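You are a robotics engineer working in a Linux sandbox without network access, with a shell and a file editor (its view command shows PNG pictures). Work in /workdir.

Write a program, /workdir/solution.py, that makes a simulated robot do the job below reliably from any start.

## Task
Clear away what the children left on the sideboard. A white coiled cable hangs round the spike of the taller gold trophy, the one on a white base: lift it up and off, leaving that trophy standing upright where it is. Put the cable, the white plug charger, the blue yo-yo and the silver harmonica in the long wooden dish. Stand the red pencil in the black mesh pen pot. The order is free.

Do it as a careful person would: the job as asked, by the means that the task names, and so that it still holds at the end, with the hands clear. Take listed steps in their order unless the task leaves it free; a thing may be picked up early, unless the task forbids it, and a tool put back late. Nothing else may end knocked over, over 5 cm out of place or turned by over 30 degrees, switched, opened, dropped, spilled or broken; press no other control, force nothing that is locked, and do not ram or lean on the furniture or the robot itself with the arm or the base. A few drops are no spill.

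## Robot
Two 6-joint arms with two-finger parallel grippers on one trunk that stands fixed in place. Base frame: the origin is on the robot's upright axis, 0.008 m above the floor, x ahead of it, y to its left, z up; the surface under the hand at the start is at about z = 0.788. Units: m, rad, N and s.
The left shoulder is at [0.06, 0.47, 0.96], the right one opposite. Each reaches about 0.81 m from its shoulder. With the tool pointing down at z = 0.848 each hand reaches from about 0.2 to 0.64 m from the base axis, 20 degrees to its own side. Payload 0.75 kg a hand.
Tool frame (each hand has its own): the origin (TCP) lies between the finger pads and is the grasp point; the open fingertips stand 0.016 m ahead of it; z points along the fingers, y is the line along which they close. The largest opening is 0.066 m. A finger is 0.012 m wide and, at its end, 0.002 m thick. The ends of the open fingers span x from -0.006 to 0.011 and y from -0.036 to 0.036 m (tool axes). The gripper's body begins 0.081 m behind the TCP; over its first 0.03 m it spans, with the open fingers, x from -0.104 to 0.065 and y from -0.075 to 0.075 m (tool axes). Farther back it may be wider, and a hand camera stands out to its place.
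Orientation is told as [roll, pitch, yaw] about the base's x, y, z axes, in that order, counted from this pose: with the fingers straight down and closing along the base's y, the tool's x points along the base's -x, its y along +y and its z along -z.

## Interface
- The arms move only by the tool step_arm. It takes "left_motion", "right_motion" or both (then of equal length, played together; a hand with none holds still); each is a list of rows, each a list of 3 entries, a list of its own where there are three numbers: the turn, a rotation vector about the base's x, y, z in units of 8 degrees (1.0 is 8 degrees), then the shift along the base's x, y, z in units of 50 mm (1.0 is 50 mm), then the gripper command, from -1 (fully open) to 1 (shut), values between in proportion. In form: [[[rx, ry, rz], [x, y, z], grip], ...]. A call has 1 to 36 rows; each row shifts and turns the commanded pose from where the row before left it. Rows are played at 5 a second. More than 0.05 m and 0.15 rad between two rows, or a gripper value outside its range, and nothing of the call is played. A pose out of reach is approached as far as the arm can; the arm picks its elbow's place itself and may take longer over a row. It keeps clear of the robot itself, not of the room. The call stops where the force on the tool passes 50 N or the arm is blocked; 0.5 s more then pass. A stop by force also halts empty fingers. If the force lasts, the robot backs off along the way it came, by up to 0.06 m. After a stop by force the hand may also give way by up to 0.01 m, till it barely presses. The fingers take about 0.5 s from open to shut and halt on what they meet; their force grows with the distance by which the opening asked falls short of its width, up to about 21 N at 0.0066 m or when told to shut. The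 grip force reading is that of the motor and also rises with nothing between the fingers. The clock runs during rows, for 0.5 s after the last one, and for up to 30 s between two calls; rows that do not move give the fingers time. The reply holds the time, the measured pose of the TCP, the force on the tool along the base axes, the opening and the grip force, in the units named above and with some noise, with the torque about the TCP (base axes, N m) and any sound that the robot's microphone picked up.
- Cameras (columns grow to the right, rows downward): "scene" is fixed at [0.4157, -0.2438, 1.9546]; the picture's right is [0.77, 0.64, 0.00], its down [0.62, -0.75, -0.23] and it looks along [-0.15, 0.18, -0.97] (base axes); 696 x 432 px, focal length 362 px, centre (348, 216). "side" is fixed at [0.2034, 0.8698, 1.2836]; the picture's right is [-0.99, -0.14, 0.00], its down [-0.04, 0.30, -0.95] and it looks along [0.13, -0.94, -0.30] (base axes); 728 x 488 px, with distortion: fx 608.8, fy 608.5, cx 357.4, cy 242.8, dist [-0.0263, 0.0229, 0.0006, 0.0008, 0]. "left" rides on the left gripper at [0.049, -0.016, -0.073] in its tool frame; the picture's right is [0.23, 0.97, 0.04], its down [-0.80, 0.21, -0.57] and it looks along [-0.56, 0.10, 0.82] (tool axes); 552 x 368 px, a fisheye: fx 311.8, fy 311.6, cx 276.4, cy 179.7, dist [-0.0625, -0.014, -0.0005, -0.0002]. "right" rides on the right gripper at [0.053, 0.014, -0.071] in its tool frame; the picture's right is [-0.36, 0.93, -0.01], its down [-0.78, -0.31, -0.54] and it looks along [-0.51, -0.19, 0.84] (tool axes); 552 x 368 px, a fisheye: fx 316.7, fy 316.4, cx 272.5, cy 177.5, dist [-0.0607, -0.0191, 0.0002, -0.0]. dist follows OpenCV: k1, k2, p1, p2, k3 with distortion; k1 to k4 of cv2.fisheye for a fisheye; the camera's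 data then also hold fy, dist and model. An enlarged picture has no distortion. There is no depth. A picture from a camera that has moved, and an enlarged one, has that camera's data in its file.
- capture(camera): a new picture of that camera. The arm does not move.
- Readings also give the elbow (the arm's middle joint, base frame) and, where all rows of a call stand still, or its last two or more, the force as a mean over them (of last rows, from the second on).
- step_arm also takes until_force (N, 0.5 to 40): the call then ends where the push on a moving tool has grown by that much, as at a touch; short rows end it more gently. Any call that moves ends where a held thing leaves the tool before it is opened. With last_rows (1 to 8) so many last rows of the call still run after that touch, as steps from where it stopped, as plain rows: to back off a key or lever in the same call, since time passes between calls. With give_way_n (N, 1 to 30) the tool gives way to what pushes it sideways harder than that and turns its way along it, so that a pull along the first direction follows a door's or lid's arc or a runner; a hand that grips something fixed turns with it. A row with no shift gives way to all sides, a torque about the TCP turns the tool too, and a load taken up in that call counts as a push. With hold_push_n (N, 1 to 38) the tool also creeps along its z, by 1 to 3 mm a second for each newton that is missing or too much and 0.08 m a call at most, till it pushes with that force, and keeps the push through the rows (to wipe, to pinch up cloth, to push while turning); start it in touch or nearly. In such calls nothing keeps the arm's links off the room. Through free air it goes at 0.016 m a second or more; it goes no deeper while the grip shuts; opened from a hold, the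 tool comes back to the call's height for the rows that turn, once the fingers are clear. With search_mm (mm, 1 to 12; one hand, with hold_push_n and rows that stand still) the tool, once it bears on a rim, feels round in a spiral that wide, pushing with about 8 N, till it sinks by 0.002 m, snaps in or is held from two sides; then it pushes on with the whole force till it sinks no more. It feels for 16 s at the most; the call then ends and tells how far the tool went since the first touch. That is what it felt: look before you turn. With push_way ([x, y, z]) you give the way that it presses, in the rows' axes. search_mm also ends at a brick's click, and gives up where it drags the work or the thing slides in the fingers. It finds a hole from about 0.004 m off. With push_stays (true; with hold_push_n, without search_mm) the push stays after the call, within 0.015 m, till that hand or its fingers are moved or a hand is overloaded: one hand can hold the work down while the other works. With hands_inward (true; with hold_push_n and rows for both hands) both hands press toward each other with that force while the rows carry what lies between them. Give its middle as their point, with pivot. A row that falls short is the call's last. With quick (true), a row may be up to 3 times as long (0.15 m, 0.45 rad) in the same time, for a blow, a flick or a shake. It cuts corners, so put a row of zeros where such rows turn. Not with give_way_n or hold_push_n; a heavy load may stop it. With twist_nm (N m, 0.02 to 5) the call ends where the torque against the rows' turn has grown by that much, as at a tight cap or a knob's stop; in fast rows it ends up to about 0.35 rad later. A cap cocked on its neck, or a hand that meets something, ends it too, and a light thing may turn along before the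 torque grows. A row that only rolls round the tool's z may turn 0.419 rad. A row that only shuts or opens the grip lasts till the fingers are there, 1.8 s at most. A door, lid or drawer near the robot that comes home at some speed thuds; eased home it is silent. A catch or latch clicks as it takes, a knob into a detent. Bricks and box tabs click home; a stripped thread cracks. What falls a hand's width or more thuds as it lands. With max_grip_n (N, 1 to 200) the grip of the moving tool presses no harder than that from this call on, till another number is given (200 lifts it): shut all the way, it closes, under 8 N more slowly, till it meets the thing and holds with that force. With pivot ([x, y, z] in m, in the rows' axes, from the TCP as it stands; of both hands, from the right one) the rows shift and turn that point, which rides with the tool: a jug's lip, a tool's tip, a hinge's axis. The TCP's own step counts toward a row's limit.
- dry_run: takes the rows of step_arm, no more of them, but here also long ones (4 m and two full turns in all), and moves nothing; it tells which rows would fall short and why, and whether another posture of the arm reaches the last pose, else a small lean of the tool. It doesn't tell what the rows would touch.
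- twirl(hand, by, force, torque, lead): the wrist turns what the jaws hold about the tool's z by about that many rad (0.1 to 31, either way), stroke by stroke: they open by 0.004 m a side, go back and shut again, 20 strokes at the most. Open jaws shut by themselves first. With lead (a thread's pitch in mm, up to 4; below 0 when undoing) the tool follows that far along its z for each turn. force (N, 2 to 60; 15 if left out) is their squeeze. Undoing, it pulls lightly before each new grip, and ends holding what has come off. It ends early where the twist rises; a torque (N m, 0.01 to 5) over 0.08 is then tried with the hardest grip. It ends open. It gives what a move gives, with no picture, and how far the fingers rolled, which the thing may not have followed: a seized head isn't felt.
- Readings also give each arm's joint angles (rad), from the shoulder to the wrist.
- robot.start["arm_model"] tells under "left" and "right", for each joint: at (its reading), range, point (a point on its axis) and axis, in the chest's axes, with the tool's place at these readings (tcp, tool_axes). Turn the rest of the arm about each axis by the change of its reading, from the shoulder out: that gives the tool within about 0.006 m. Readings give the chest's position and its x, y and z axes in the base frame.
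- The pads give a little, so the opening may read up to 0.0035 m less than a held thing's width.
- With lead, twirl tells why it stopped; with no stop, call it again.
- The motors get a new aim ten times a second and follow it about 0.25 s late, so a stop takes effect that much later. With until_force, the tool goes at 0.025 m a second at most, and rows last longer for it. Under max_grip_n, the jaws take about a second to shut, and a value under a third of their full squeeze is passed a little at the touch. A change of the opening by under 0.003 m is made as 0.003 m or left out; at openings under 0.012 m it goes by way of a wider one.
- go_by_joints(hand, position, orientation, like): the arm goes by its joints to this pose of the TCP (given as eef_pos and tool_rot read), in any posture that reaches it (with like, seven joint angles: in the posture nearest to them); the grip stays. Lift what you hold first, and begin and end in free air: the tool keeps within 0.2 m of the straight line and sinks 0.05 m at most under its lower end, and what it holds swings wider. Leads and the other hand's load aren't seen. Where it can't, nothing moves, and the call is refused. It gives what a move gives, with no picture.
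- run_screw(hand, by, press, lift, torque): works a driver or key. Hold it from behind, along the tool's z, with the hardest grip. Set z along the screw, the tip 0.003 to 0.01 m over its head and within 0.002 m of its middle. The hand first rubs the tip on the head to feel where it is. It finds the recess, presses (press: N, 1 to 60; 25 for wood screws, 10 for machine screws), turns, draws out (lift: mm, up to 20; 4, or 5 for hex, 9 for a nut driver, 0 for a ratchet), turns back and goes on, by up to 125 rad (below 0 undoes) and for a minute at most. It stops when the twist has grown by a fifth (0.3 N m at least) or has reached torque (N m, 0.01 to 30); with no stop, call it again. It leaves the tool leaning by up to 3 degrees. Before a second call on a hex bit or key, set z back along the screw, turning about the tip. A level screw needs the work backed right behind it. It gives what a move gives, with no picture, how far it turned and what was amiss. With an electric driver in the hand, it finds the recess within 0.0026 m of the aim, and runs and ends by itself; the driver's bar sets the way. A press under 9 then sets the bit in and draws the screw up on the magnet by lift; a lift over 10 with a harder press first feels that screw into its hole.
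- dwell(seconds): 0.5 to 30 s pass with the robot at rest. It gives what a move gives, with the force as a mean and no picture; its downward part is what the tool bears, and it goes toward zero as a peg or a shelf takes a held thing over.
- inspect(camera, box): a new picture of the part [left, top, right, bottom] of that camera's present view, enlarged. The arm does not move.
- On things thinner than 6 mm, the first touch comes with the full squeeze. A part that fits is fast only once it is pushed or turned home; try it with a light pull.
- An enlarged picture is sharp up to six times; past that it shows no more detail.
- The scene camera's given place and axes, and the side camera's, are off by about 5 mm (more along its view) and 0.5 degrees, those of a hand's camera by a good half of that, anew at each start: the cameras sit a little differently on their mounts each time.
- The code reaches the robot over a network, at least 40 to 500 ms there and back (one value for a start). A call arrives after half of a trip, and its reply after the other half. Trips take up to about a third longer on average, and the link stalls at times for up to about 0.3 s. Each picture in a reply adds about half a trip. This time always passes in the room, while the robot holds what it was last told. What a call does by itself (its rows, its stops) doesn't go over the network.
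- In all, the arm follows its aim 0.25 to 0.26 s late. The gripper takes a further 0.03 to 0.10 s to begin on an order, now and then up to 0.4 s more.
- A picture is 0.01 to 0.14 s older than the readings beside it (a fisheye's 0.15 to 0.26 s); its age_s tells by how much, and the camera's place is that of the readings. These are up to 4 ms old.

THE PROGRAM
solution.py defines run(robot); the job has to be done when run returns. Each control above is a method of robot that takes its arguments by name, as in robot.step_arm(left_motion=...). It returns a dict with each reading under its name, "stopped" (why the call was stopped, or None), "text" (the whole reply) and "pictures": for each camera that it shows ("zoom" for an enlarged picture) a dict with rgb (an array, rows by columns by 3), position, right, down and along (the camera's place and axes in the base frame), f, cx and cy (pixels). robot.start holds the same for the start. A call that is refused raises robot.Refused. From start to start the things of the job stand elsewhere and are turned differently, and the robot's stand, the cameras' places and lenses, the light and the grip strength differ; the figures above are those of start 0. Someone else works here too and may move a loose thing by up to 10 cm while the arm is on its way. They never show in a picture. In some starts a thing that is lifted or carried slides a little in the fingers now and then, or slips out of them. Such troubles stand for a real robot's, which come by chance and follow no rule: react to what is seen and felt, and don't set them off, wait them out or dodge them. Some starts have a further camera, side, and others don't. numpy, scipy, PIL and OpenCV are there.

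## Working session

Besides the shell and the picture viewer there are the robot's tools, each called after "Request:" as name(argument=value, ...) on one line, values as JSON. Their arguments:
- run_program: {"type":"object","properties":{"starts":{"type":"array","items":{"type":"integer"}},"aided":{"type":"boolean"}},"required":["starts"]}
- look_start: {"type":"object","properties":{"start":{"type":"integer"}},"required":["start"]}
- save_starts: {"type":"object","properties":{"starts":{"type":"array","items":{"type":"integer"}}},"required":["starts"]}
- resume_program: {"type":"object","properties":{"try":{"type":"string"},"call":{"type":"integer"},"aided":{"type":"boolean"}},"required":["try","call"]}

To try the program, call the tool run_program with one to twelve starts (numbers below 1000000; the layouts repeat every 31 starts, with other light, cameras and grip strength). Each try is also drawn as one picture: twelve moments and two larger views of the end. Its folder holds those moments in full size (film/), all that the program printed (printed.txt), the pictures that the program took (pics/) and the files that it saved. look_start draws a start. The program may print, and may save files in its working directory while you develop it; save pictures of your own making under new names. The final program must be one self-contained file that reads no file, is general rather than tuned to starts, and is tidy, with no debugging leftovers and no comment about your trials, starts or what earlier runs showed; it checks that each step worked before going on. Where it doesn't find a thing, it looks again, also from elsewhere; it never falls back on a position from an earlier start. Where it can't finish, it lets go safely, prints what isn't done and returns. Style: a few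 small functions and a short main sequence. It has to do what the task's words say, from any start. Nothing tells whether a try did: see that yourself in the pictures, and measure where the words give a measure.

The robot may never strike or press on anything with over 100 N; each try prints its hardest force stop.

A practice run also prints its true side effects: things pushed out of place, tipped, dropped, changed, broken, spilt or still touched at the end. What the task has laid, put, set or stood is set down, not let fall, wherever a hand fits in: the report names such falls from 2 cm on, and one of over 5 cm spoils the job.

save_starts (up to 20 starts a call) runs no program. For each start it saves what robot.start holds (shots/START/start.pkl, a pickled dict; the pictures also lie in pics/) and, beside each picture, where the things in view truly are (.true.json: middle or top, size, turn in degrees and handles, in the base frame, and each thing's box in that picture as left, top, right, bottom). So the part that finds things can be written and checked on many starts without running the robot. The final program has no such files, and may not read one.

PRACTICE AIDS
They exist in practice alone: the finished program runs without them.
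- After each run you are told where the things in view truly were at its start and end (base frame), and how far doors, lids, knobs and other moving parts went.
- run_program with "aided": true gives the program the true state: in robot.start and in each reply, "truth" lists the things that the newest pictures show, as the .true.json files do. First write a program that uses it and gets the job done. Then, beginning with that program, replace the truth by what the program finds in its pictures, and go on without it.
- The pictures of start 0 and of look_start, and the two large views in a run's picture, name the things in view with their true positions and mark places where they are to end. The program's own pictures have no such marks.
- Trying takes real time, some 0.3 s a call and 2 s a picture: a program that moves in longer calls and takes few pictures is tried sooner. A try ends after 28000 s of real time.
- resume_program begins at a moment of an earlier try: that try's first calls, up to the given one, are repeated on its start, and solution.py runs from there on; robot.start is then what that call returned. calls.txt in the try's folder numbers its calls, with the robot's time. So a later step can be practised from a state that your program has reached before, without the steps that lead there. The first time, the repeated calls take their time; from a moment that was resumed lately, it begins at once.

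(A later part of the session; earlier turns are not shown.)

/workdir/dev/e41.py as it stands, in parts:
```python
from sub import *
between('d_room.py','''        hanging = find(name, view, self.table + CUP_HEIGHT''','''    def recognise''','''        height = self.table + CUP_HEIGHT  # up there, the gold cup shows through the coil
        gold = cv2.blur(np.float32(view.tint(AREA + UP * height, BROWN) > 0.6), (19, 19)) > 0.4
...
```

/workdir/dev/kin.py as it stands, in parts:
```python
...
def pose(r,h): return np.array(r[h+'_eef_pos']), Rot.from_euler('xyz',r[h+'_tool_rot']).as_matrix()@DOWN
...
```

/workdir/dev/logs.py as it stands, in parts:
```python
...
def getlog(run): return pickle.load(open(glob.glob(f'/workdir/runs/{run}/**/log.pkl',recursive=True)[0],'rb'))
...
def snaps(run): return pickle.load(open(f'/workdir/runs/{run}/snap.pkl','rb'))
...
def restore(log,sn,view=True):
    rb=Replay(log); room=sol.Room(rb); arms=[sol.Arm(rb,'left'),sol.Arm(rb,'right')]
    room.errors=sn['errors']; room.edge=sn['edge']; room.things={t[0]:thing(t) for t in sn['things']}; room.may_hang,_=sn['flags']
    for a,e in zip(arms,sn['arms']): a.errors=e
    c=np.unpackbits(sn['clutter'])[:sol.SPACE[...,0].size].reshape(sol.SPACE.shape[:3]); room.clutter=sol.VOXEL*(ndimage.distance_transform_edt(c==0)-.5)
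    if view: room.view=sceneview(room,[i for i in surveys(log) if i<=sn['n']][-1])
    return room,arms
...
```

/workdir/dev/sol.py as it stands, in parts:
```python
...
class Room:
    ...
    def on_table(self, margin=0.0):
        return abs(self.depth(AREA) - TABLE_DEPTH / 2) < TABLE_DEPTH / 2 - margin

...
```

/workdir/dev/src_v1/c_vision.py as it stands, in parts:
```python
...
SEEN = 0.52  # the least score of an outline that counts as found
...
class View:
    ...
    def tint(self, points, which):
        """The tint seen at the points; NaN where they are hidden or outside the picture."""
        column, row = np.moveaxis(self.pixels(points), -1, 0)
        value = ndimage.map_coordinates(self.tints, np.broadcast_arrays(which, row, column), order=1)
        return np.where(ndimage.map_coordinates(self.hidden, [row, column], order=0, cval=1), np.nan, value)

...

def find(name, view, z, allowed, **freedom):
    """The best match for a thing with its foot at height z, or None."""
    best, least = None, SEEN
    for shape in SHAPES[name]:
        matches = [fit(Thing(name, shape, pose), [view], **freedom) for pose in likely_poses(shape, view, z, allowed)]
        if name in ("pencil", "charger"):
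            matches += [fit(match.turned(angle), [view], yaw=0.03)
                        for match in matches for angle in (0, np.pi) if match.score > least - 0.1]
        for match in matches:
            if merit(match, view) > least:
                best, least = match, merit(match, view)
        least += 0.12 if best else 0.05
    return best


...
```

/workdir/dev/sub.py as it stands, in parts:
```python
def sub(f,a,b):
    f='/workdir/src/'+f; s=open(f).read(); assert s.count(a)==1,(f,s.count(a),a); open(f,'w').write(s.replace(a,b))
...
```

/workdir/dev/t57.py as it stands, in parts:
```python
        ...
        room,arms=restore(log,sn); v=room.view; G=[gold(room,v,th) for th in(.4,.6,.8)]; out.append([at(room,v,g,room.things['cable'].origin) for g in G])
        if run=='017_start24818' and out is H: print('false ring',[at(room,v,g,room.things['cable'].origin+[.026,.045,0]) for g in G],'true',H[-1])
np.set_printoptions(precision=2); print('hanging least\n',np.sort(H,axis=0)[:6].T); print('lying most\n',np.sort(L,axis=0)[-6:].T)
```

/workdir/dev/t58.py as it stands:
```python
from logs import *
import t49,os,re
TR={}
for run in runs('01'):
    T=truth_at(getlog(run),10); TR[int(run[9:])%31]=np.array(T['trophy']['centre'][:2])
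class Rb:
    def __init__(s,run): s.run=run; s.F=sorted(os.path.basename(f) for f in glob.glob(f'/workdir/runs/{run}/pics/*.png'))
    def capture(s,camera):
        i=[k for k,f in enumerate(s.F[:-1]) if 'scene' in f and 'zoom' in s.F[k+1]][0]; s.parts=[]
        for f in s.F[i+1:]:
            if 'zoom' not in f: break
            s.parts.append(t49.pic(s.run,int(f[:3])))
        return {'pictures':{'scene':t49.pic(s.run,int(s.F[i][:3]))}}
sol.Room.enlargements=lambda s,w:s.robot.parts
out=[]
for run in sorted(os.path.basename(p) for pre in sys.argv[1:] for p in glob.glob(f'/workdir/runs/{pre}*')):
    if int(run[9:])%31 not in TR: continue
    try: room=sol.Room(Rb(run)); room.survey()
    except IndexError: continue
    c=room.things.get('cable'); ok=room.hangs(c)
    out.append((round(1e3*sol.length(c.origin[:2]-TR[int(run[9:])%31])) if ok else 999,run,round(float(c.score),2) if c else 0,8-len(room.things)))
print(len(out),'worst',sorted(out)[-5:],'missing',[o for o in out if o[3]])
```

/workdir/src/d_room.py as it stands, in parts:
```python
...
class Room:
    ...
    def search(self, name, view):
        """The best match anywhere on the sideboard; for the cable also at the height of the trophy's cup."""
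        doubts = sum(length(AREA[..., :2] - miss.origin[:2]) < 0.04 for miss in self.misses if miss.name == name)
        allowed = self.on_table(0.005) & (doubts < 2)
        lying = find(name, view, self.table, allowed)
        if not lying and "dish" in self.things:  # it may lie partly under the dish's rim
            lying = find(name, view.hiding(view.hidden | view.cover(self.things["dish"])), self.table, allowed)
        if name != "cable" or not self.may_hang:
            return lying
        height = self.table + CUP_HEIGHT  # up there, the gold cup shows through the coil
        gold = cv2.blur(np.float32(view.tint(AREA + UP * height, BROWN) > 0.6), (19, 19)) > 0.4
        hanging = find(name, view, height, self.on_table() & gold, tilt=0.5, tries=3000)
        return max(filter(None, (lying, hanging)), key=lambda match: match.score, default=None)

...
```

```bash
cd /workdir/dev; cat > t59.py <<'E'
from logs import *
run='017_start24818'; log=getlog(run); S=snaps(run); k=[s['tag'] for s in S].index('move'); sol.SEEN=0.2
for sn in [s for s in S[:k] if s['tag']=='survey']:
    room,arms=restore(log,sn); v=room.view; h=room.table+sol.CUP_HEIGHT
    gold=cv2.blur(np.float32(v.tint(sol.AREA+sol.UP*h,sol.BROWN)>.6),(19,19))>.4
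    for i in range(6):
        m=sol.find('cable',v,h,room.on_table()&gold,tilt=.5,tries=3000); print('%.2f'%m.score,(m.pose[:2]*1e3).round(),np.round(m.pose[[3,4,6]],2).tolist(),end=' | ')
    print()
E
python3 t59.py; grep -n "^def calibrate" -A26 ../src/f_calib.py; grep -n "def tints\|def tint_maps\|self.tints" -B1 -A12 ../src/c_vision.py | sed -n 1,45p
```

```text
0.60 [486. 106.] [-0.04, -0.08, 0.97] | 0.60 [484. 105.] [-0.06, 0.11, 0.97] | 0.60 [486. 106.] [-0.03, -0.08, 0.96] | 0.62 [486. 106.] [0.01, -0.11, 0.97] | 0.56 [485. 106.] [-0.02, 0.04, 0.95] | 0.65 [483. 102.] [-0.63, 0.38, 0.97] | 
0.49 [480. 110.] [0.04, 0.24, 0.97] | 0.63 [481. 107.] [-0.0, -0.07, 0.98] | 0.65 [481. 107.] [0.02, -0.09, 0.98] | 0.63 [482. 108.] [0.07, -0.18, 1.0] | 0.52 [481. 108.] [-0.08, 0.16, 0.98] | 0.51 [480. 109.] [-0.04, 0.18, 0.98] | 
108:def calibrate(room, arms):
109-    """Look at the small things with both hands to learn where hands and cameras truly are. True if all views agree."""
110-    room.survey()
111-    names = [name for name in JOBS if name != "cable" and name in room.things]
112-    if not names:
113-        return False
114-    scene, targets = room.view.uncovered(), np.vstack([landmarks(room.things[name]) for name in names])
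115-    views, tips = [], []
116-    for arm in arms:
117-        views.append(look_at(room, arm, targets, 6, margin=0.04))
118-        tips.append(fingertip_pixels(arm, views[-1]))
119-        travel(room, arm, arm.parked, margin=0.04)
120-        park(room, arm)
121-    for doubt in (0.08, 5 * MM, 2 * MM):
122-        left, right = (sightings(room, own, names, doubt) for own in views)
123-        if min(len(left), len(right)) < 8:
124-            return False
125-        miss = adjust(room, arms, left + right + sightings(room, [scene], names, 2 * MM), tips)
126-        for name in names:
127-            room.things[name].pose[2] = room.table
128-        room.things = {name: fit(room.things[name], [scene], shift=8 * MM, tries=1000) for name in names}
129-    room.survey()
130-    return miss < 2.5 * MM
131-
132-
17-        white = np.clip(np.minimum(pale, excess(np.minimum(5 * (light + 1), 10 * (0.75 - cool)))), -1.5, None)
18:        self.tints = np.stack([white, excess(cool) / 0.5, -cool / 0.25, ruddy / 0.5, -light / 0.45])
19-        self.busy = np.zeros_like(blind)
20-
21-    def mark_busy(self):
22-        """Mark what doesn't look like the bare table. Things are taken out of this mask as they are found."""
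23:        brown, dark = (cv2.medianBlur(self.tints[which], 5) for which in (BROWN, DARK))
24-        edges = cv2.GaussianBlur(dark, (0, 0), 1.2) - cv2.GaussianBlur(dark, (0, 0), 2.5) > 0.089
25-        self.busy = grow(edges, 4) | grow((abs(brown) > 0.52) | (dark > 2.33), 1)
26-
27-    def table_colour(self, colours, table_points):
28-        """The colour that the bare table has, or would have, at each pixel."""
29-        small = colours[4::8, 4::8]
30-        on_table = np.zeros(small.shape[:2] + (1,), np.float32)
31-        columns, rows = self.pixels(table_points[self.look_up(self.hidden, table_points) == 0]).astype(int).T // 8
32-        on_table[np.minimum(rows, len(small) - 1), np.minimum(columns, small.shape[1] - 1)] = 1
33-        colour = np.median(small[on_table[..., 0] >= on_table.max()], axis=0)
34-        for _ in range(6):
35-            weight = on_table * np.exp(-length((small - colour) / [0.08, 0.06, 0.35])[..., None] ** 2)
--
50-        column, row = np.moveaxis(self.pixels(points), -1, 0)
51:        value = ndimage.map_coordinates(self.tints, np.broadcast_arrays(which, row, column), order=1)
52-        return np.where(ndimage.map_coordinates(self.hidden, [row, column], order=0, cval=1), np.nan, value)
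53-
54-    def hiding(self, mask):
55-        view = copy(self)
56-        view.hidden = mask
57-        return view
58-
59-    def uncovered(self):
60-        """The view without the parts hidden that things found in it cover."""
61-        return self.hiding(self.blind)
62-
63-    def unexplained(self):
```

```bash
cd /workdir/dev; cat > e42.py <<'E'
from sub import *
sub('c_vision.py','''def find(name, view, z, allowed, **freedom):
    """The best match for a thing with its foot at height z, or None."""
    best, least = None, SEEN
''','''def find(name, view, z, allowed, least=SEEN, **freedom):
    """The best match for a thing with its foot at height z, or None."""
    best = None
''')
sub('d_room.py','''        hanging = find(name, view, height, self.on_table() & gold, tilt=0.5, tries=3000)
''','''        least = SEEN if "trophy" in self.things else SEEN - 0.15  # before it is touched, a faint match will do
        hanging = find(name, view, height, self.on_table() & gold, least, tilt=0.5, tries=3000)
''')
E
grep -q "least=SEEN" ../src/c_vision.py || python3 e42.py; ./build.sh final; cp ../solution.py final_v3.py; diff final_v2.py ../solution.py; awk 'length>120' ../solution.py | wc -l; python3 t58.py 017 019
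```

```text
368c368
< def find(name, view, z, allowed, **freedom):
---
> def find(name, view, z, allowed, least=SEEN, **freedom):
370c370
<     best, least = None, SEEN
---
>     best = None
580c580
<         if name != "cable":
---
>         if name != "cable" or not self.may_hang:
582,585c582,586
<         trophy = self.things.get("trophy")
<         near = length(AREA[..., :2] - trophy.origin[:2]) < 0.13 if trophy else self.on_table()
<         hanging = find(name, view, self.table + CUP_HEIGHT, near, tilt=0.5, tries=3000) if self.may_hang else None
<         return hanging if hanging and (not trophy or not lying or hanging.score > lying.score) else lying
---
>         height = self.table + CUP_HEIGHT  # up there, the gold cup shows through the coil
>         gold = cv2.blur(np.float32(view.tint(AREA + UP * height, BROWN) > 0.6), (19, 19)) > 0.4
>         least = SEEN if "trophy" in self.things else SEEN - 0.15  # before it is touched, a faint match will do
>         hanging = find(name, view, height, self.on_table() & gold, least, tilt=0.5, tries=3000)
>         return max(filter(None, (lying, hanging)), key=lambda match: match.score, default=None)
1274,1275d1274
<     if room.hangs(move.thing):
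<         return room.still_there("trophy", move.arm)
1277c1276,1279
<     if seen.score < SEEN - 0.07 or length(seen.origin - move.thing.origin) > 0.014:
---
>     shift = length(seen.origin - move.thing.origin) if seen.score > SEEN - 0.07 else np.inf
>     if room.hangs(move.thing):  # from here the coil may be partly out of the picture; then the trophy tells
>         return shift < 0.008 or room.still_there("trophy", move.arm)
>     if shift > 0.014:
0
24 worst [(17, '017_start12409', 0.85, 0), (19, '019_start114277', 0.72, 0), (19, '019_start131275', 0.86, 0), (22, '017_start18611', 0.79, 0), (29, '017_start31024', 0.74, 0)] missing []
```

Request:
run_program(starts=[144019,148267,152515,156763,161011,165259,169507,248049,282118,310226,211962,177973])

```text
start 144019: the program ran to its end; ended at 566 s after 286 calls; force stops 0; side effects: none; picture: runs/021_start144019/film.png
truly, at the start (base frame, m): coiled cable middle [0.41, 0.341, 1.001], turned -119.0 degrees; carved wooden dish middle [0.644, -0.186, 0.812], turned -107.0 degrees; plug charger middle [0.516, 0.199, 0.8], turned -63.0 degrees; yo-yo middle [0.369, 0.067, 0.807], turned -59.0 degrees; harmonica middle [0.421, -0.079, 0.799], turned -27.0 degrees; coloured pencil middle [0.462, 0.0, 0.791], turned -85.0 degrees; pen pot middle [0.384, -0.219, 0.837], turned 132.0 degrees; trophy middle [0.438, 0.364, 0.95], turned -113.0 degrees; disc player power button middle [0.359, 0.551, 0.818], slid to -0.0 (shut 0.0, open 0.003); disc player play button middle [0.355, 0.586, 0.818], slid to -0.0 (shut 0.0, open 0.003); disc player eject button middle [0.347, 0.672, 0.818], slid to -0.0 (shut 0.0, open 0.003); disc player middle [0.456, 0.711, 0.816], turned -85.0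 degrees
truly, at the end (base frame, m): coiled cable middle [0.647, -0.188, 0.804], turned -120.0 degrees; carved wooden dish middle [0.641, -0.184, 0.812], turned -108.0 degrees; plug charger middle [0.617, -0.269, 0.809], turned -37.0 degrees; yo-yo middle [0.659, -0.105, 0.816], turned -94.0 degrees; harmonica middle [0.658, -0.17, 0.822], turned 41.0 degrees; coloured pencil middle [0.384, -0.219, 0.867], turned 172.0 degrees; pen pot middle [0.384, -0.219, 0.837], turned 132.0 degrees; trophy middle [0.438, 0.361, 0.95], turned -117.0 degrees
truly, parts that move: disc player power button slides from 0 (shut) to 3 (open) mm: -0 at the start, -0 to -0 on the way, -0 at the end; disc player play button slides from 0 (shut) to 3 (open) mm: -0 at the start, -0 to -0 on the way, -0 at the end; disc player eject button slides from 0 (shut) to 3 (open) mm: -0 at the start, -0 to -0 on the way, -0 at the end; sliding window catch slides from 0 (shut) to 20 (open) mm: 20 at the start, 20 to 20 on the way, 20 at the end; sideboard second sliding door slides from 0 (shut) to 580 (open) mm: 0 at the start, 0 to 0 on the way, 0 at the end

start 148267: the program ran to its end; ended at 570 s after 265 calls; force stops 0; side effects: none; picture: runs/021_start148267/film.png
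truly, at the start (base frame, m): coiled cable middle [0.523, 0.37, 1.017]; carved wooden dish middle [0.526, -0.211, 0.814], turned 152.0 degrees; plug charger middle [0.443, 0.203, 0.801], turned 58.0 degrees; yo-yo middle [0.296, 0.103, 0.806], turned 127.0 degrees; harmonica middle [0.274, -0.149, 0.799], turned 78.0 degrees; coloured pencil middle [0.438, -0.034, 0.792], turned -95.0 degrees; pen pot middle [0.361, -0.398, 0.838], turned -123.0 degrees; trophy middle [0.517, 0.362, 0.96], turned 49.0 degrees; disc player eject button middle [0.442, 0.648, 0.819], slid to -0.0 (shut 0.0, open 0.003); disc player play button middle [0.434, 0.561, 0.819], slid to -0.0 (shut 0.0, open 0.003); disc tray middle [0.524, 0.739, 0.813], slid to 0.0 (shut 0.0, open 0.148); disc player middle [0.555, 0.666, 0.817], turned -95.0 degrees
truly, at the end (base frame, m): coiled cable middle [0.532, -0.212, 0.804]; carved wooden dish middle [0.532, -0.214, 0.814], turned 153.0 degrees; plug charger middle [0.607, -0.254, 0.811], turned -24.0 degrees; yo-yo middle [0.46, -0.174, 0.815], turned -19.0 degrees; harmonica middle [0.52, -0.206, 0.823], turned -73.0 degrees; coloured pencil middle [0.358, -0.387, 0.857], turned 31.0 degrees; pen pot middle [0.361, -0.398, 0.838], turned -123.0 degrees; trophy middle [0.518, 0.364, 0.96], turned 49.0 degrees
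truly, parts that move: disc player eject button slides from 0 (shut) to 3 (open) mm: -0 at the start, -0 to -0 on the way, -0 at the end; disc player play button slides from 0 (shut) to 3 (open) mm: -0 at the start, -0 to -0 on the way, -0 at the end; disc tray slides from 0 (shut) to 148 (open) mm: 0 at the start, 0 to 0 on the way, 0 at the end; disc player power button slides from 0 (shut) to 3 (open) mm: -0 at the start, -0 to -0 on the way, -0 at the end; sliding window catch slides from 0 (shut) to 20 (open) mm: 20 at the start, 20 to 20 on the way, 20 at the end; sideboard second sliding door slides from 0 (shut) to 580 (open) mm: 0 at the start, 0 to 0 on the way, 0 at the end

start 152515: the program ran to its end; ended at 513 s after 255 calls; force stops 0; side effects: none; picture: runs/021_start152515/film.png
truly, at the start (base frame, m): coiled cable middle [0.443, 0.262, 1.013]; carved wooden dish middle [0.493, -0.161, 0.821], turned -103.0 degrees; plug charger middle [0.332, 0.117, 0.807], turned 157.0 degrees; yo-yo middle [0.249, 0.088, 0.815], turned 72.0 degrees; harmonica middle [0.288, -0.077, 0.805], turned -5.0 degrees; coloured pencil middle [0.398, 0.035, 0.799], turned -89.0 degrees; pen pot middle [0.322, -0.249, 0.844], turned -17.0 degrees; trophy middle [0.44, 0.271, 0.959], turned -66.0 degrees; disc player play button middle [0.338, 0.627, 0.825], slid to -0.0 (shut 0.0, open 0.003); disc player eject button middle [0.337, 0.714, 0.825], slid to -0.0 (shut 0.0, open 0.003); disc player power button middle [0.338, 0.592, 0.825], slid to -0.0 (shut 0.0, open 0.003); disc player middle [0.449, 0.744, 0.823], turned -89.0 degrees; disc tray middle [0.41, 0.813, 0.82], slid to 0.0 (shut 0.0, open 0.148)
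truly, at the end (base frame, m): coiled cable middle [0.495, -0.162, 0.811]; carved wooden dish middle [0.493, -0.161, 0.821], turned -103.0 degrees; plug charger middle [0.473, -0.255, 0.817], turned -170.0 degrees; yo-yo middle [0.51, -0.075, 0.824], turned 6.0 degrees; harmonica middle [0.501, -0.154, 0.83], turned -63.0 degrees; coloured pencil middle [0.325, -0.239, 0.863], turned 164.0 degrees; pen pot middle [0.322, -0.249, 0.844], turned -17.0 degrees; trophy middle [0.438, 0.269, 0.959], turned -64.0 degrees
truly, parts that move: disc player play button slides from 0 (shut) to 3 (open) mm: -0 at the start, -0 to -0 on the way, -0 at the end; disc player eject button slides from 0 (shut) to 3 (open) mm: -0 at the start, -0 to -0 on the way, -0 at the end; disc player power button slides from 0 (shut) to 3 (open) mm: -0 at the start, -0 to -0 on the way, -0 at the end; disc tray slides from 0 (shut) to 148 (open) mm: 0 at the start, 0 to 0 on the way, 0 at the end; sliding window catch slides from 0 (shut) to 20 (open) mm: 20 at the start, 20 to 20 on the way, 20 at the end; sideboard second sliding door slides from 0 (shut) to 580 (open) mm: 0 at the start, 0 to 0 on the way, 0 at the end

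start 156763: the program ran to its end; ended at 476 s after 258 calls; force stops 0; side effects: none; picture: runs/021_start156763/film.png
truly, at the start (base frame, m): coiled cable middle [0.491, 0.359, 1.011], turned 110.0 degrees; carved wooden dish middle [0.528, -0.207, 0.821], turned -80.0 degrees; plug charger middle [0.308, 0.024, 0.81], turned 64.0 degrees; yo-yo middle [0.334, 0.266, 0.815], turned -143.0 degrees; harmonica middle [0.311, -0.07, 0.808], turned -132.0 degrees; coloured pencil middle [0.418, -0.009, 0.801], turned -91.0 degrees; pen pot middle [0.33, -0.313, 0.847], turned 41.0 degrees; trophy middle [0.502, 0.345, 0.956], turned 112.0 degrees; disc player power button middle [0.378, 0.55, 0.828], slid to -0.0 (shut 0.0, open 0.003); disc player play button middle [0.379, 0.585, 0.828], slid to -0.0 (shut 0.0, open 0.003); disc player eject button middle [0.381, 0.672, 0.828], slid to -0.0 (shut 0.0, open 0.003); disc player middle [0.494, 0.697, 0.826], turned -91.0 degrees
truly, at the end (base frame, m): coiled cable middle [0.53, -0.208, 0.813], turned -74.0 degrees; carved wooden dish middle [0.527, -0.204, 0.821], turned -80.0 degrees; plug charger middle [0.539, -0.273, 0.821], turned 114.0 degrees; yo-yo middle [0.516, -0.13, 0.824], turned -106.0 degrees; harmonica middle [0.526, -0.187, 0.83], turned -127.0 degrees; coloured pencil middle [0.334, -0.302, 0.866], turned 177.0 degrees; pen pot middle [0.33, -0.312, 0.847], turned 41.0 degrees; trophy middle [0.503, 0.346, 0.956], turned 111.0 degrees
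truly, parts that move: disc player power button slides from 0 (shut) to 3 (open) mm: -0 at the start, -0 to -0 on the way, -0 at the end; disc player play button slides from 0 (shut) to 3 (open) mm: -0 at the start, -0 to -0 on the way, -0 at the end; disc player eject button slides from 0 (shut) to 3 (open) mm: -0 at the start, -0 to -0 on the way, -0 at the end; sliding window catch slides from 0 (shut) to 20 (open) mm: 20 at the start, 20 to 20 on the way, 20 at the end; louvred window shutter slides from 0 (shut) to 560 (open) mm: 0 at the start, 0 to 0 on the way, 0 at the end

start 161011: the program ran to its end; ended at 558 s after 254 calls; force stops 0; side effects: none; picture: runs/021_start161011/film.png
truly, at the start (base frame, m): coiled cable middle [0.524, 0.084, 1.018]; carved wooden dish middle [0.529, -0.144, 0.812], turned -92.0 degrees; plug charger middle [0.413, 0.125, 0.801], turned -121.0 degrees; yo-yo middle [0.301, -0.011, 0.807], turned 170.0 degrees; harmonica middle [0.296, -0.189, 0.8], turned -35.0 degrees; coloured pencil middle [0.434, -0.029, 0.792], turned -91.0 degrees; pen pot middle [0.375, -0.384, 0.838], turned 35.0 degrees; trophy middle [0.533, 0.087, 0.961], turned -172.0 degrees; disc player eject button middle [0.4, 0.652, 0.819], slid to -0.0 (shut 0.0, open 0.003); disc player play button middle [0.397, 0.565, 0.819], slid to -0.0 (shut 0.0, open 0.003); disc player power button middle [0.396, 0.53, 0.819], slid to -0.0 (shut 0.0, open 0.003); disc tray middle [0.477, 0.748, 0.813], slid to 0.0 (shut 0.0, open 0.148); disc player middle [0.512, 0.677, 0.817], turned -91.0 degrees; disc player plug middle [0.708, 0.614, 0.855], turned -91.0 degrees; disc player cord middle [0.659, 0.576, 0.797]
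truly, at the end (base frame, m): coiled cable middle [0.53, -0.148, 0.803]; carved wooden dish middle [0.529, -0.148, 0.812], turned -91.0 degrees; plug charger middle [0.523, -0.233, 0.815], turned -100.0 degrees; yo-yo middle [0.528, -0.073, 0.816], turned 162.0 degrees; harmonica middle [0.533, -0.135, 0.822], turned 45.0 degrees; coloured pencil middle [0.38, -0.394, 0.856], turned 17.0 degrees; pen pot middle [0.376, -0.384, 0.838], turned 35.0 degrees; trophy middle [0.542, 0.092, 0.961], turned -173.0 degrees
truly, parts that move: disc player eject button slides from 0 (shut) to 3 (open) mm: -0 at the start, -0 to -0 on the way, -0 at the end; disc player play button slides from 0 (shut) to 3 (open) mm: -0 at the start, -0 to -0 on the way, -0 at the end; disc player power button slides from 0 (shut) to 3 (open) mm: -0 at the start, -0 to -0 on the way, -0 at the end; disc tray slides from 0 (shut) to 148 (open) mm: 0 at the start, 0 to 0 on the way, 0 at the end; sliding window catch slides from 0 (shut) to 20 (open) mm: 20 at the start, 20 to 20 on the way, 20 at the end; sideboard second sliding door slides from 0 (shut) to 580 (open) mm: 0 at the start, 0 to 0 on the way, 0 at the end

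start 165259: the program ran to its end; ended at 531 s after 245 calls; force stops 0; side effects: none; picture: runs/021_start165259/film.png
truly, at the start (base frame, m): coiled cable middle [0.388, 0.211, 1.006], turned -168.0 degrees; carved wooden dish middle [0.652, -0.126, 0.815], turned 90.0 degrees; plug charger middle [0.476, 0.048, 0.8], turned -58.0 degrees; yo-yo middle [0.375, 0.031, 0.808], turned 1.0 degrees; harmonica middle [0.316, -0.009, 0.8], turned -64.0 degrees; coloured pencil middle [0.455, -0.033, 0.793], turned -84.0 degrees; pen pot middle [0.349, -0.224, 0.838], turned 136.0 degrees; trophy middle [0.413, 0.215, 0.95], turned -169.0 degrees; disc player power button middle [0.345, 0.517, 0.819], slid to -0.0 (shut 0.0, open 0.003); disc player play button middle [0.341, 0.552, 0.819], slid to -0.0 (shut 0.0, open 0.003); disc player eject button middle [0.332, 0.638, 0.819], slid to -0.0 (shut 0.0, open 0.003); disc player middle [0.441, 0.678, 0.817], turned -84.0 degrees
truly, at the end (base frame, m): coiled cable middle [0.648, -0.131, 0.806], turned -106.0 degrees; carved wooden dish middle [0.651, -0.125, 0.815], turned 90.0 degrees; plug charger middle [0.646, -0.214, 0.81], turned 178.0 degrees; yo-yo middle [0.649, -0.042, 0.817], turned -87.0 degrees; harmonica middle [0.653, -0.111, 0.825], turned -137.0 degrees; coloured pencil middle [0.346, -0.227, 0.868], turned 167.0 degrees; pen pot middle [0.349, -0.224, 0.838], turned 136.0 degrees; trophy middle [0.413, 0.215, 0.95], turned -169.0 degrees; disc player power button middle [0.345, 0.517, 0.819], slid to -0.0 (shut 0.0, open 0.003)
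truly, parts that move: disc player power button slides from 0 (shut) to 3 (open) mm: -0 at the start, -0 to -0 on the way, -0 at the end; disc player play button slides from 0 (shut) to 3 (open) mm: -0 at the start, -0 to -0 on the way, -0 at the end; disc player eject button slides from 0 (shut) to 3 (open) mm: -0 at the start, -0 to -0 on the way, -0 at the end; disc tray slides from 0 (shut) to 148 (open) mm: 0 at the start, 0 to 0 on the way, 0 at the end; sliding window catch slides from 0 (shut) to 20 (open) mm: 20 at the start, 20 to 20 on the way, 20 at the end; sideboard second sliding door slides from 0 (shut) to 580 (open) mm: 0 at the start, 0 to 0 on the way, 0 at the end

start 169507: the program ran to its end; ended at 499 s after 249 calls; force stops 0; side effects: none; picture: runs/021_start169507/film.png
truly, at the start (base frame, m): coiled cable middle [0.527, 0.249, 1.003], turned 56.0 degrees; carved wooden dish middle [0.581, -0.121, 0.823], turned 80.0 degrees; plug charger middle [0.418, 0.159, 0.813], turned 120.0 degrees; yo-yo middle [0.277, 0.071, 0.817], turned -105.0 degrees; harmonica middle [0.292, -0.081, 0.811], turned -112.0 degrees; coloured pencil middle [0.424, 0.043, 0.803], turned -88.0 degrees; pen pot middle [0.31, -0.245, 0.849], turned -122.0 degrees; trophy middle [0.505, 0.217, 0.957], turned 56.0 degrees; disc player power button middle [0.354, 0.599, 0.83], slid to -0.0 (shut 0.0, open 0.003); disc player play button middle [0.352, 0.634, 0.83], slid to -0.0 (shut 0.0, open 0.003); television middle [0.437, -0.809, 1.052], turned -88.0 degrees; disc player eject button middle [0.35, 0.721, 0.83], slid to -0.0 (shut 0.0, open 0.003); trophy middle [0.637, 0.348, 0.894], turned -88.0 degrees
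truly, at the end (base frame, m): coiled cable middle [0.58, -0.124, 0.815], turned -114.0 degrees; carved wooden dish middle [0.581, -0.121, 0.823], turned 80.0 degrees; plug charger middle [0.561, -0.195, 0.821], turned 163.0 degrees; yo-yo middle [0.594, -0.048, 0.826], turned 121.0 degrees; harmonica middle [0.584, -0.105, 0.833], turned 125.0 degrees; coloured pencil middle [0.322, -0.226, 0.874], turned -162.0 degrees; pen pot middle [0.31, -0.245, 0.849], turned -122.0 degrees; trophy middle [0.51, 0.208, 0.957], turned 69.0 degrees
truly, parts that move: disc player power button slides from 0 (shut) to 3 (open) mm: -0 at the start, -0 to -0 on the way, -0 at the end; disc player play button slides from 0 (shut) to 3 (open) mm: -0 at the start, -0 to -0 on the way, -0 at the end; disc player eject button slides from 0 (shut) to 3 (open) mm: -0 at the start, -0 to -0 on the way, -0 at the end; sideboard second sliding door slides from 0 (shut) to 580 (open) mm: 0 at the start, 0 to 0 on the way, 0 at the end

start 248049: the program ran to its end; ended at 629 s after 282 calls; force stops 0; side effects: none; picture: runs/021_start248049/film.png
truly, at the start (base frame, m): coiled cable middle [0.471, 0.107, 1.013]; carved wooden dish middle [0.602, -0.243, 0.812], turned 92.0 degrees; plug charger middle [0.39, 0.094, 0.801], turned 149.0 degrees; yo-yo middle [0.343, 0.179, 0.806], turned -69.0 degrees; harmonica middle [0.405, -0.204, 0.799], turned -44.0 degrees; coloured pencil middle [0.449, -0.06, 0.793], turned -91.0 degrees; pen pot middle [0.38, -0.317, 0.838], turned 135.0 degrees; trophy middle [0.482, 0.111, 0.957], turned -168.0 degrees; disc player eject button middle [0.403, 0.62, 0.819], slid to -0.0 (shut 0.0, open 0.003); disc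 player play button middle [0.402, 0.533, 0.819], slid to -0.0 (shut 0.0, open 0.003); disc player power button middle [0.402, 0.498, 0.819], slid to -0.0 (shut 0.0, open 0.003); disc tray middle [0.478, 0.718, 0.814], slid to 0.0 (shut 0.0, open 0.148); disc player middle [0.515, 0.647, 0.817], turned -91.0 degrees
truly, at the end (base frame, m): coiled cable middle [0.603, -0.247, 0.803]; carved wooden dish middle [0.602, -0.245, 0.812], turned 93.0 degrees; plug charger middle [0.611, -0.309, 0.809], turned 34.0 degrees; yo-yo middle [0.597, -0.172, 0.815], turned -171.0 degrees; harmonica middle [0.6, -0.238, 0.821], turned 53.0 degrees; coloured pencil middle [0.383, -0.306, 0.857], turned 155.0 degrees; pen pot middle [0.38, -0.317, 0.838], turned 135.0 degrees; trophy middle [0.482, 0.111, 0.957], turned -168.0 degrees
truly, parts that move: disc player eject button slides from 0 (shut) to 3 (open) mm: -0 at the start, -0 to -0 on the way, -0 at the end; disc player play button slides from 0 (shut) to 3 (open) mm: -0 at the start, -0 to -0 on the way, -0 at the end; disc player power button slides from 0 (shut) to 3 (open) mm: -0 at the start, -0 to -0 on the way, -0 at the end; disc tray slides from 0 (shut) to 148 (open) mm: 0 at the start, 0 to 0 on the way, 0 at the end; sliding window catch slides from 0 (shut) to 20 (open) mm: 20 at the start, 20 to 20 on the way, 20 at the end; sideboard second sliding door slides from 0 (shut) to 580 (open) mm: 0 at the start, 0 to 0 on the way, 0 at the end

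start 282118: the program ran to its end; ended at 457 s after 235 calls; force stops 0; side effects: none; picture: runs/021_start282118/film.png
truly, at the start (base frame, m): coiled cable middle [0.47, 0.107, 1.013]; carved wooden dish middle [0.602, -0.243, 0.812], turned 92.0 degrees; plug charger middle [0.39, 0.094, 0.801], turned 149.0 degrees; yo-yo middle [0.343, 0.179, 0.806], turned -69.0 degrees; harmonica middle [0.405, -0.204, 0.799], turned -44.0 degrees; coloured pencil middle [0.449, -0.06, 0.793], turned -91.0 degrees; pen pot middle [0.381, -0.317, 0.838], turned 135.0 degrees; trophy middle [0.482, 0.111, 0.957], turned -168.0 degrees; disc player eject button middle [0.403, 0.62, 0.819], slid to -0.0 (shut 0.0, open 0.003); disc player play button middle [0.402, 0.533, 0.819], slid to -0.0 (shut 0.0, open 0.003); disc player power button middle [0.402, 0.498, 0.819], slid to -0.0 (shut 0.0, open 0.003); disc tray middle [0.478, 0.718, 0.814], slid to 0.0 (shut 0.0, open 0.148); disc player middle [0.515, 0.647, 0.817], turned -91.0 degrees
truly, at the end (base frame, m): coiled cable middle [0.594, -0.247, 0.803]; carved wooden dish middle [0.596, -0.246, 0.812], turned 95.0 degrees; plug charger middle [0.599, -0.312, 0.814], turned 141.0 degrees; yo-yo middle [0.589, -0.175, 0.817], turned -103.0 degrees; harmonica middle [0.594, -0.245, 0.821], turned -48.0 degrees; coloured pencil middle [0.379, -0.327, 0.857], turned 153.0 degrees; pen pot middle [0.38, -0.317, 0.838], turned 135.0 degrees; trophy middle [0.484, 0.111, 0.958], turned -168.0 degrees
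truly, parts that move: disc player eject button slides from 0 (shut) to 3 (open) mm: -0 at the start, -0 to -0 on the way, -0 at the end; disc player play button slides from 0 (shut) to 3 (open) mm: -0 at the start, -0 to -0 on the way, -0 at the end; disc player power button slides from 0 (shut) to 3 (open) mm: -0 at the start, -0 to -0 on the way, -0 at the end; disc tray slides from 0 (shut) to 148 (open) mm: 0 at the start, 0 to 0 on the way, 0 at the end; sliding window catch slides from 0 (shut) to 20 (open) mm: 20 at the start, 20 to 20 on the way, 20 at the end

start 310226: the program ran to its end; ended at 568 s after 267 calls; force stops 0; side effects: none; picture: runs/021_start310226/film.png
truly, at the start (base frame, m): coiled cable middle [0.596, 0.278, 1.02]; carved wooden dish middle [0.673, -0.24, 0.814], turned -84.0 degrees; plug charger middle [0.61, 0.098, 0.803], turned -10.0 degrees; yo-yo middle [0.374, 0.004, 0.809], turned 176.0 degrees; harmonica middle [0.382, -0.13, 0.801], turned 87.0 degrees; coloured pencil middle [0.502, -0.055, 0.794], turned -83.0 degrees; pen pot middle [0.467, -0.175, 0.84], turned -13.0 degrees; trophy middle [0.589, 0.286, 0.963], turned -62.0 degrees; disc player eject button middle [0.372, 0.615, 0.821], slid to -0.0 (shut 0.0, open 0.003); disc player play button middle [0.382, 0.528, 0.821], slid to -0.0 (shut 0.0, open 0.003); disc tray middle [0.435, 0.721, 0.815], slid to 0.0 (shut 0.0, open 0.148); disc player power button middle [0.386, 0.494, 0.821], slid to -0.0 (shut 0.0, open 0.003); disc player middle [0.48, 0.655, 0.819], turned -83.0 degrees
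truly, at the end (base frame, m): coiled cable middle [0.673, -0.235, 0.805]; carved wooden dish middle [0.672, -0.239, 0.814], turned -84.0 degrees; plug charger middle [0.684, -0.315, 0.814], turned -156.0 degrees; yo-yo middle [0.665, -0.161, 0.821], turned 136.0 degrees; harmonica middle [0.672, -0.222, 0.823], turned -129.0 degrees; coloured pencil middle [0.492, -0.18, 0.867], turned 149.0 degrees; pen pot middle [0.467, -0.175, 0.84], turned -13.0 degrees; trophy middle [0.588, 0.286, 0.963], turned -62.0 degrees
truly, parts that move: disc player eject button slides from 0 (shut) to 3 (open) mm: -0 at the start, -0 to -0 on the way, -0 at the end; disc player play button slides from 0 (shut) to 3 (open) mm: -0 at the start, -0 to -0 on the way, -0 at the end; disc tray slides from 0 (shut) to 148 (open) mm: 0 at the start, 0 to 0 on the way, 0 at the end; disc player power button slides from 0 (shut) to 3 (open) mm: -0 at the start, -0 to -0 on the way, -0 at the end; sliding window catch slides from 0 (shut) to 20 (open) mm: 20 at the start, 20 to 20 on the way, 20 at the end; louvred window shutter slides from 0 (shut) to 560 (open) mm: 0 at the start, 0 to 0 on the way, 0 at the end; sideboard second sliding door slides from 0 (shut) to 580 (open) mm: 0 at the start, 0 to 0 on the way, 0 at the end

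start 211962: the program ran to its end; ended at 611 s after 311 calls; force stops 0; side effects: none; picture: runs/021_start211962/film.png
truly, at the start (base frame, m): coiled cable middle [0.562, 0.394, 1.007], turned 104.0 degrees; carved wooden dish middle [0.63, -0.127, 0.825], turned 91.0 degrees; plug charger middle [0.452, 0.148, 0.815], turned 176.0 degrees; yo-yo middle [0.37, 0.25, 0.82], turned -137.0 degrees; harmonica middle [0.438, -0.245, 0.814], turned 9.0 degrees; coloured pencil middle [0.454, -0.006, 0.806], turned -86.0 degrees; pen pot middle [0.444, -0.358, 0.852], turned -30.0 degrees; trophy middle [0.571, 0.357, 0.961], turned 105.0 degrees; disc player power button middle [0.365, 0.547, 0.833], slid to -0.0 (shut 0.0, open 0.003); disc player play button middle [0.363, 0.582, 0.833], slid to -0.0 (shut 0.0, open 0.003); disc player eject button middle [0.357, 0.669, 0.833], slid to -0.0 (shut 0.0, open 0.003); disc player middle [0.467, 0.704, 0.831], turned -86.0 degrees
truly, at the end (base frame, m): coiled cable middle [0.631, -0.127, 0.818], turned -74.0 degrees; carved wooden dish middle [0.626, -0.126, 0.825], turned 90.0 degrees; plug charger middle [0.622, -0.201, 0.823], turned -180.0 degrees; yo-yo middle [0.627, -0.05, 0.832], turned 74.0 degrees; harmonica middle [0.628, -0.115, 0.835], turned -131.0 degrees; coloured pencil middle [0.452, -0.365, 0.871], turned 42.0 degrees; pen pot middle [0.444, -0.358, 0.852], turned -30.0 degrees; trophy middle [0.57, 0.356, 0.961], turned 107.0 degrees
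truly, parts that move: disc player power button slides from 0 (shut) to 3 (open) mm: -0 at the start, -0 to -0 on the way, -0 at the end; disc player play button slides from 0 (shut) to 3 (open) mm: -0 at the start, -0 to -0 on the way, -0 at the end; disc player eject button slides from 0 (shut) to 3 (open) mm: -0 at the start, -0 to -0 on the way, -0 at the end; sliding window catch slides from 0 (shut) to 20 (open) mm: 20 at the start, 20 to 20 on the way, 20 at the end; sideboard second sliding door slides from 0 (shut) to 580 (open) mm: 0 at the start, 0 to 0 on the way, 0 at the end

start 177973: the program ran to its end; ended at 531 s after 262 calls; force stops 0; side effects: none; picture: runs/021_start177973/film.png
truly, at the start (base frame, m): coiled cable middle [0.496, 0.222, 1.004], turned 145.0 degrees; carved wooden dish middle [0.527, -0.199, 0.809], turned -91.0 degrees; plug charger middle [0.38, -0.008, 0.798], turned -102.0 degrees; yo-yo middle [0.295, 0.016, 0.805], turned -114.0 degrees; harmonica middle [0.376, -0.154, 0.796], turned -32.0 degrees; coloured pencil middle [0.414, -0.074, 0.789], turned -92.0 degrees; pen pot middle [0.359, -0.282, 0.835], turned -3.0 degrees; trophy middle [0.505, 0.219, 0.948], turned 143.0 degrees; disc player power button middle [0.386, 0.486, 0.816], slid to -0.0 (shut 0.0, open 0.003); disc player play button middle [0.387, 0.521, 0.816], slid to -0.0 (shut 0.0, open 0.003); disc player eject button middle [0.391, 0.608, 0.816], slid to -0.0 (shut 0.0, open 0.003); disc player middle [0.504, 0.631, 0.814], turned -92.0 degrees
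truly, at the end (base frame, m): coiled cable middle [0.526, -0.207, 0.801], turned -97.0 degrees; carved wooden dish middle [0.528, -0.201, 0.809], turned -91.0 degrees; plug charger middle [0.525, -0.269, 0.812], turned 90.0 degrees; yo-yo middle [0.532, -0.126, 0.814], turned 101.0 degrees; harmonica middle [0.529, -0.186, 0.818], turned -48.0 degrees; coloured pencil middle [0.366, -0.26, 0.862], turned -166.0 degrees; pen pot middle [0.359, -0.282, 0.835], turned -3.0 degrees; trophy middle [0.507, 0.212, 0.948], turned 149.0 degrees
truly, parts that move: disc player power button slides from 0 (shut) to 3 (open) mm: -0 at the start, -0 to -0 on the way, -0 at the end; disc player play button slides from 0 (shut) to 3 (open) mm: -0 at the start, -0 to -0 on the way, -0 at the end; disc player eject button slides from 0 (shut) to 3 (open) mm: -0 at the start, -0 to -0 on the way, -0 at the end; sliding window catch slides from 0 (shut) to 20 (open) mm: 20 at the start, 20 to 20 on the way, 20 at the end; louvred window shutter slides from 0 (shut) to 560 (open) mm: 0 at the start, 0 to 0 on the way, 0 at the end; sideboard second sliding door slides from 0 (shut) to 580 (open) mm: 0 at the start, 0 to 0 on the way, 0 at the end
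```

```bash
cd /workdir/dev; python3 v32.py end 021; python3 - <<'E'
import glob,os
for r in sorted(glob.glob('/workdir/runs/021*')):
    F=[(int(f[:3]),f[4]) for f in sorted(map(os.path.basename,glob.glob(r+'/pics/*.png')))]
    rounds=[];cur='';last=0
    for i,(n,k) in enumerate(F):
        if k=='z': continue
        if k=='s' and i+1<len(F) and F[i+1][1]=='z': rounds.append('%s+%d'%(cur,n-last)); cur=''
        else: cur+=k
        last=n
    print(r[-6:],rounds[2:],repr(open(r+'/printed.txt').read()))
E
cmp ../solution.py final_v3.py && cmp ../solution.py ../runs/021_start144019/solution.py && echo same
```

```text
{'144019': 8, '148267': 7, '152515': 7, '156763': 6, '161011': 6, '165259': 6, '169507': 6, '177973': 7, '211962': 8, '248049': 7, '282118': 7, '310226': 7}
144019 ['llll+23', 'rsr+9', 'rsr+10', 'l+19', 'r+10', 'rsr+8', 'rsr+9', 'rsrs+9'] ''
148267 ['llll+24', 'rsr+10', 'rsr+8', 'l+19', 'rsr+8', 'rsr+8', 'rsrs+8'] ''
152515 ['llllsl+23', 'rsr+9', 'rsr+9', 'rsr+8', 'r+3', 'rsr+8', 'rsrs+9'] ''
156763 ['llll+25', 'rsr+8', 'lsl+8', 'rsr+8', 'rsr+8', 'rsrs+9'] ''
161011 ['llll+23', 'rsr+9', 'rsr+9', 'rsr+8', 'rsr+8', 'rsrs+8'] ''
165259 ['llll+23', 'rsr+10', 'rsr+8', 'rsr+8', 'rsr+8', 'rsrs+9'] ''
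169507 ['llll+23', 'rsr+11', 'rsr+10', 'rsr+8', 'rsr+9', 'rsrs+9'] ''
177973 ['lll+3', 'llll+23', 'rsr+8', 'rsr+8', 'rsr+8', 'rsr+8', 'rsrs+9'] ''
211962 ['llll+24', 'rsr+9', 'l+18', 'rsr+8', 'l+19', 'rsr+8', 'rsr+8', 'rsrs+8'] ''
248049 ['llll+25', 'l+21', 'rsr+8', 'rsr+8', 'rsr+8', 'rsr+9', 'rsrs+9'] ''
282118 ['llll+23', 'rsr+9', 'r+3', 'rsr+8', 'rsr+8', 'rsr+8', 'rsrs+9'] ''
310226 ['llll+23', 'rsr+9', 'rsr+9', 'l+21', 'rsr+8', 'rsr+9', 'rsrs+9'] ''
same
```

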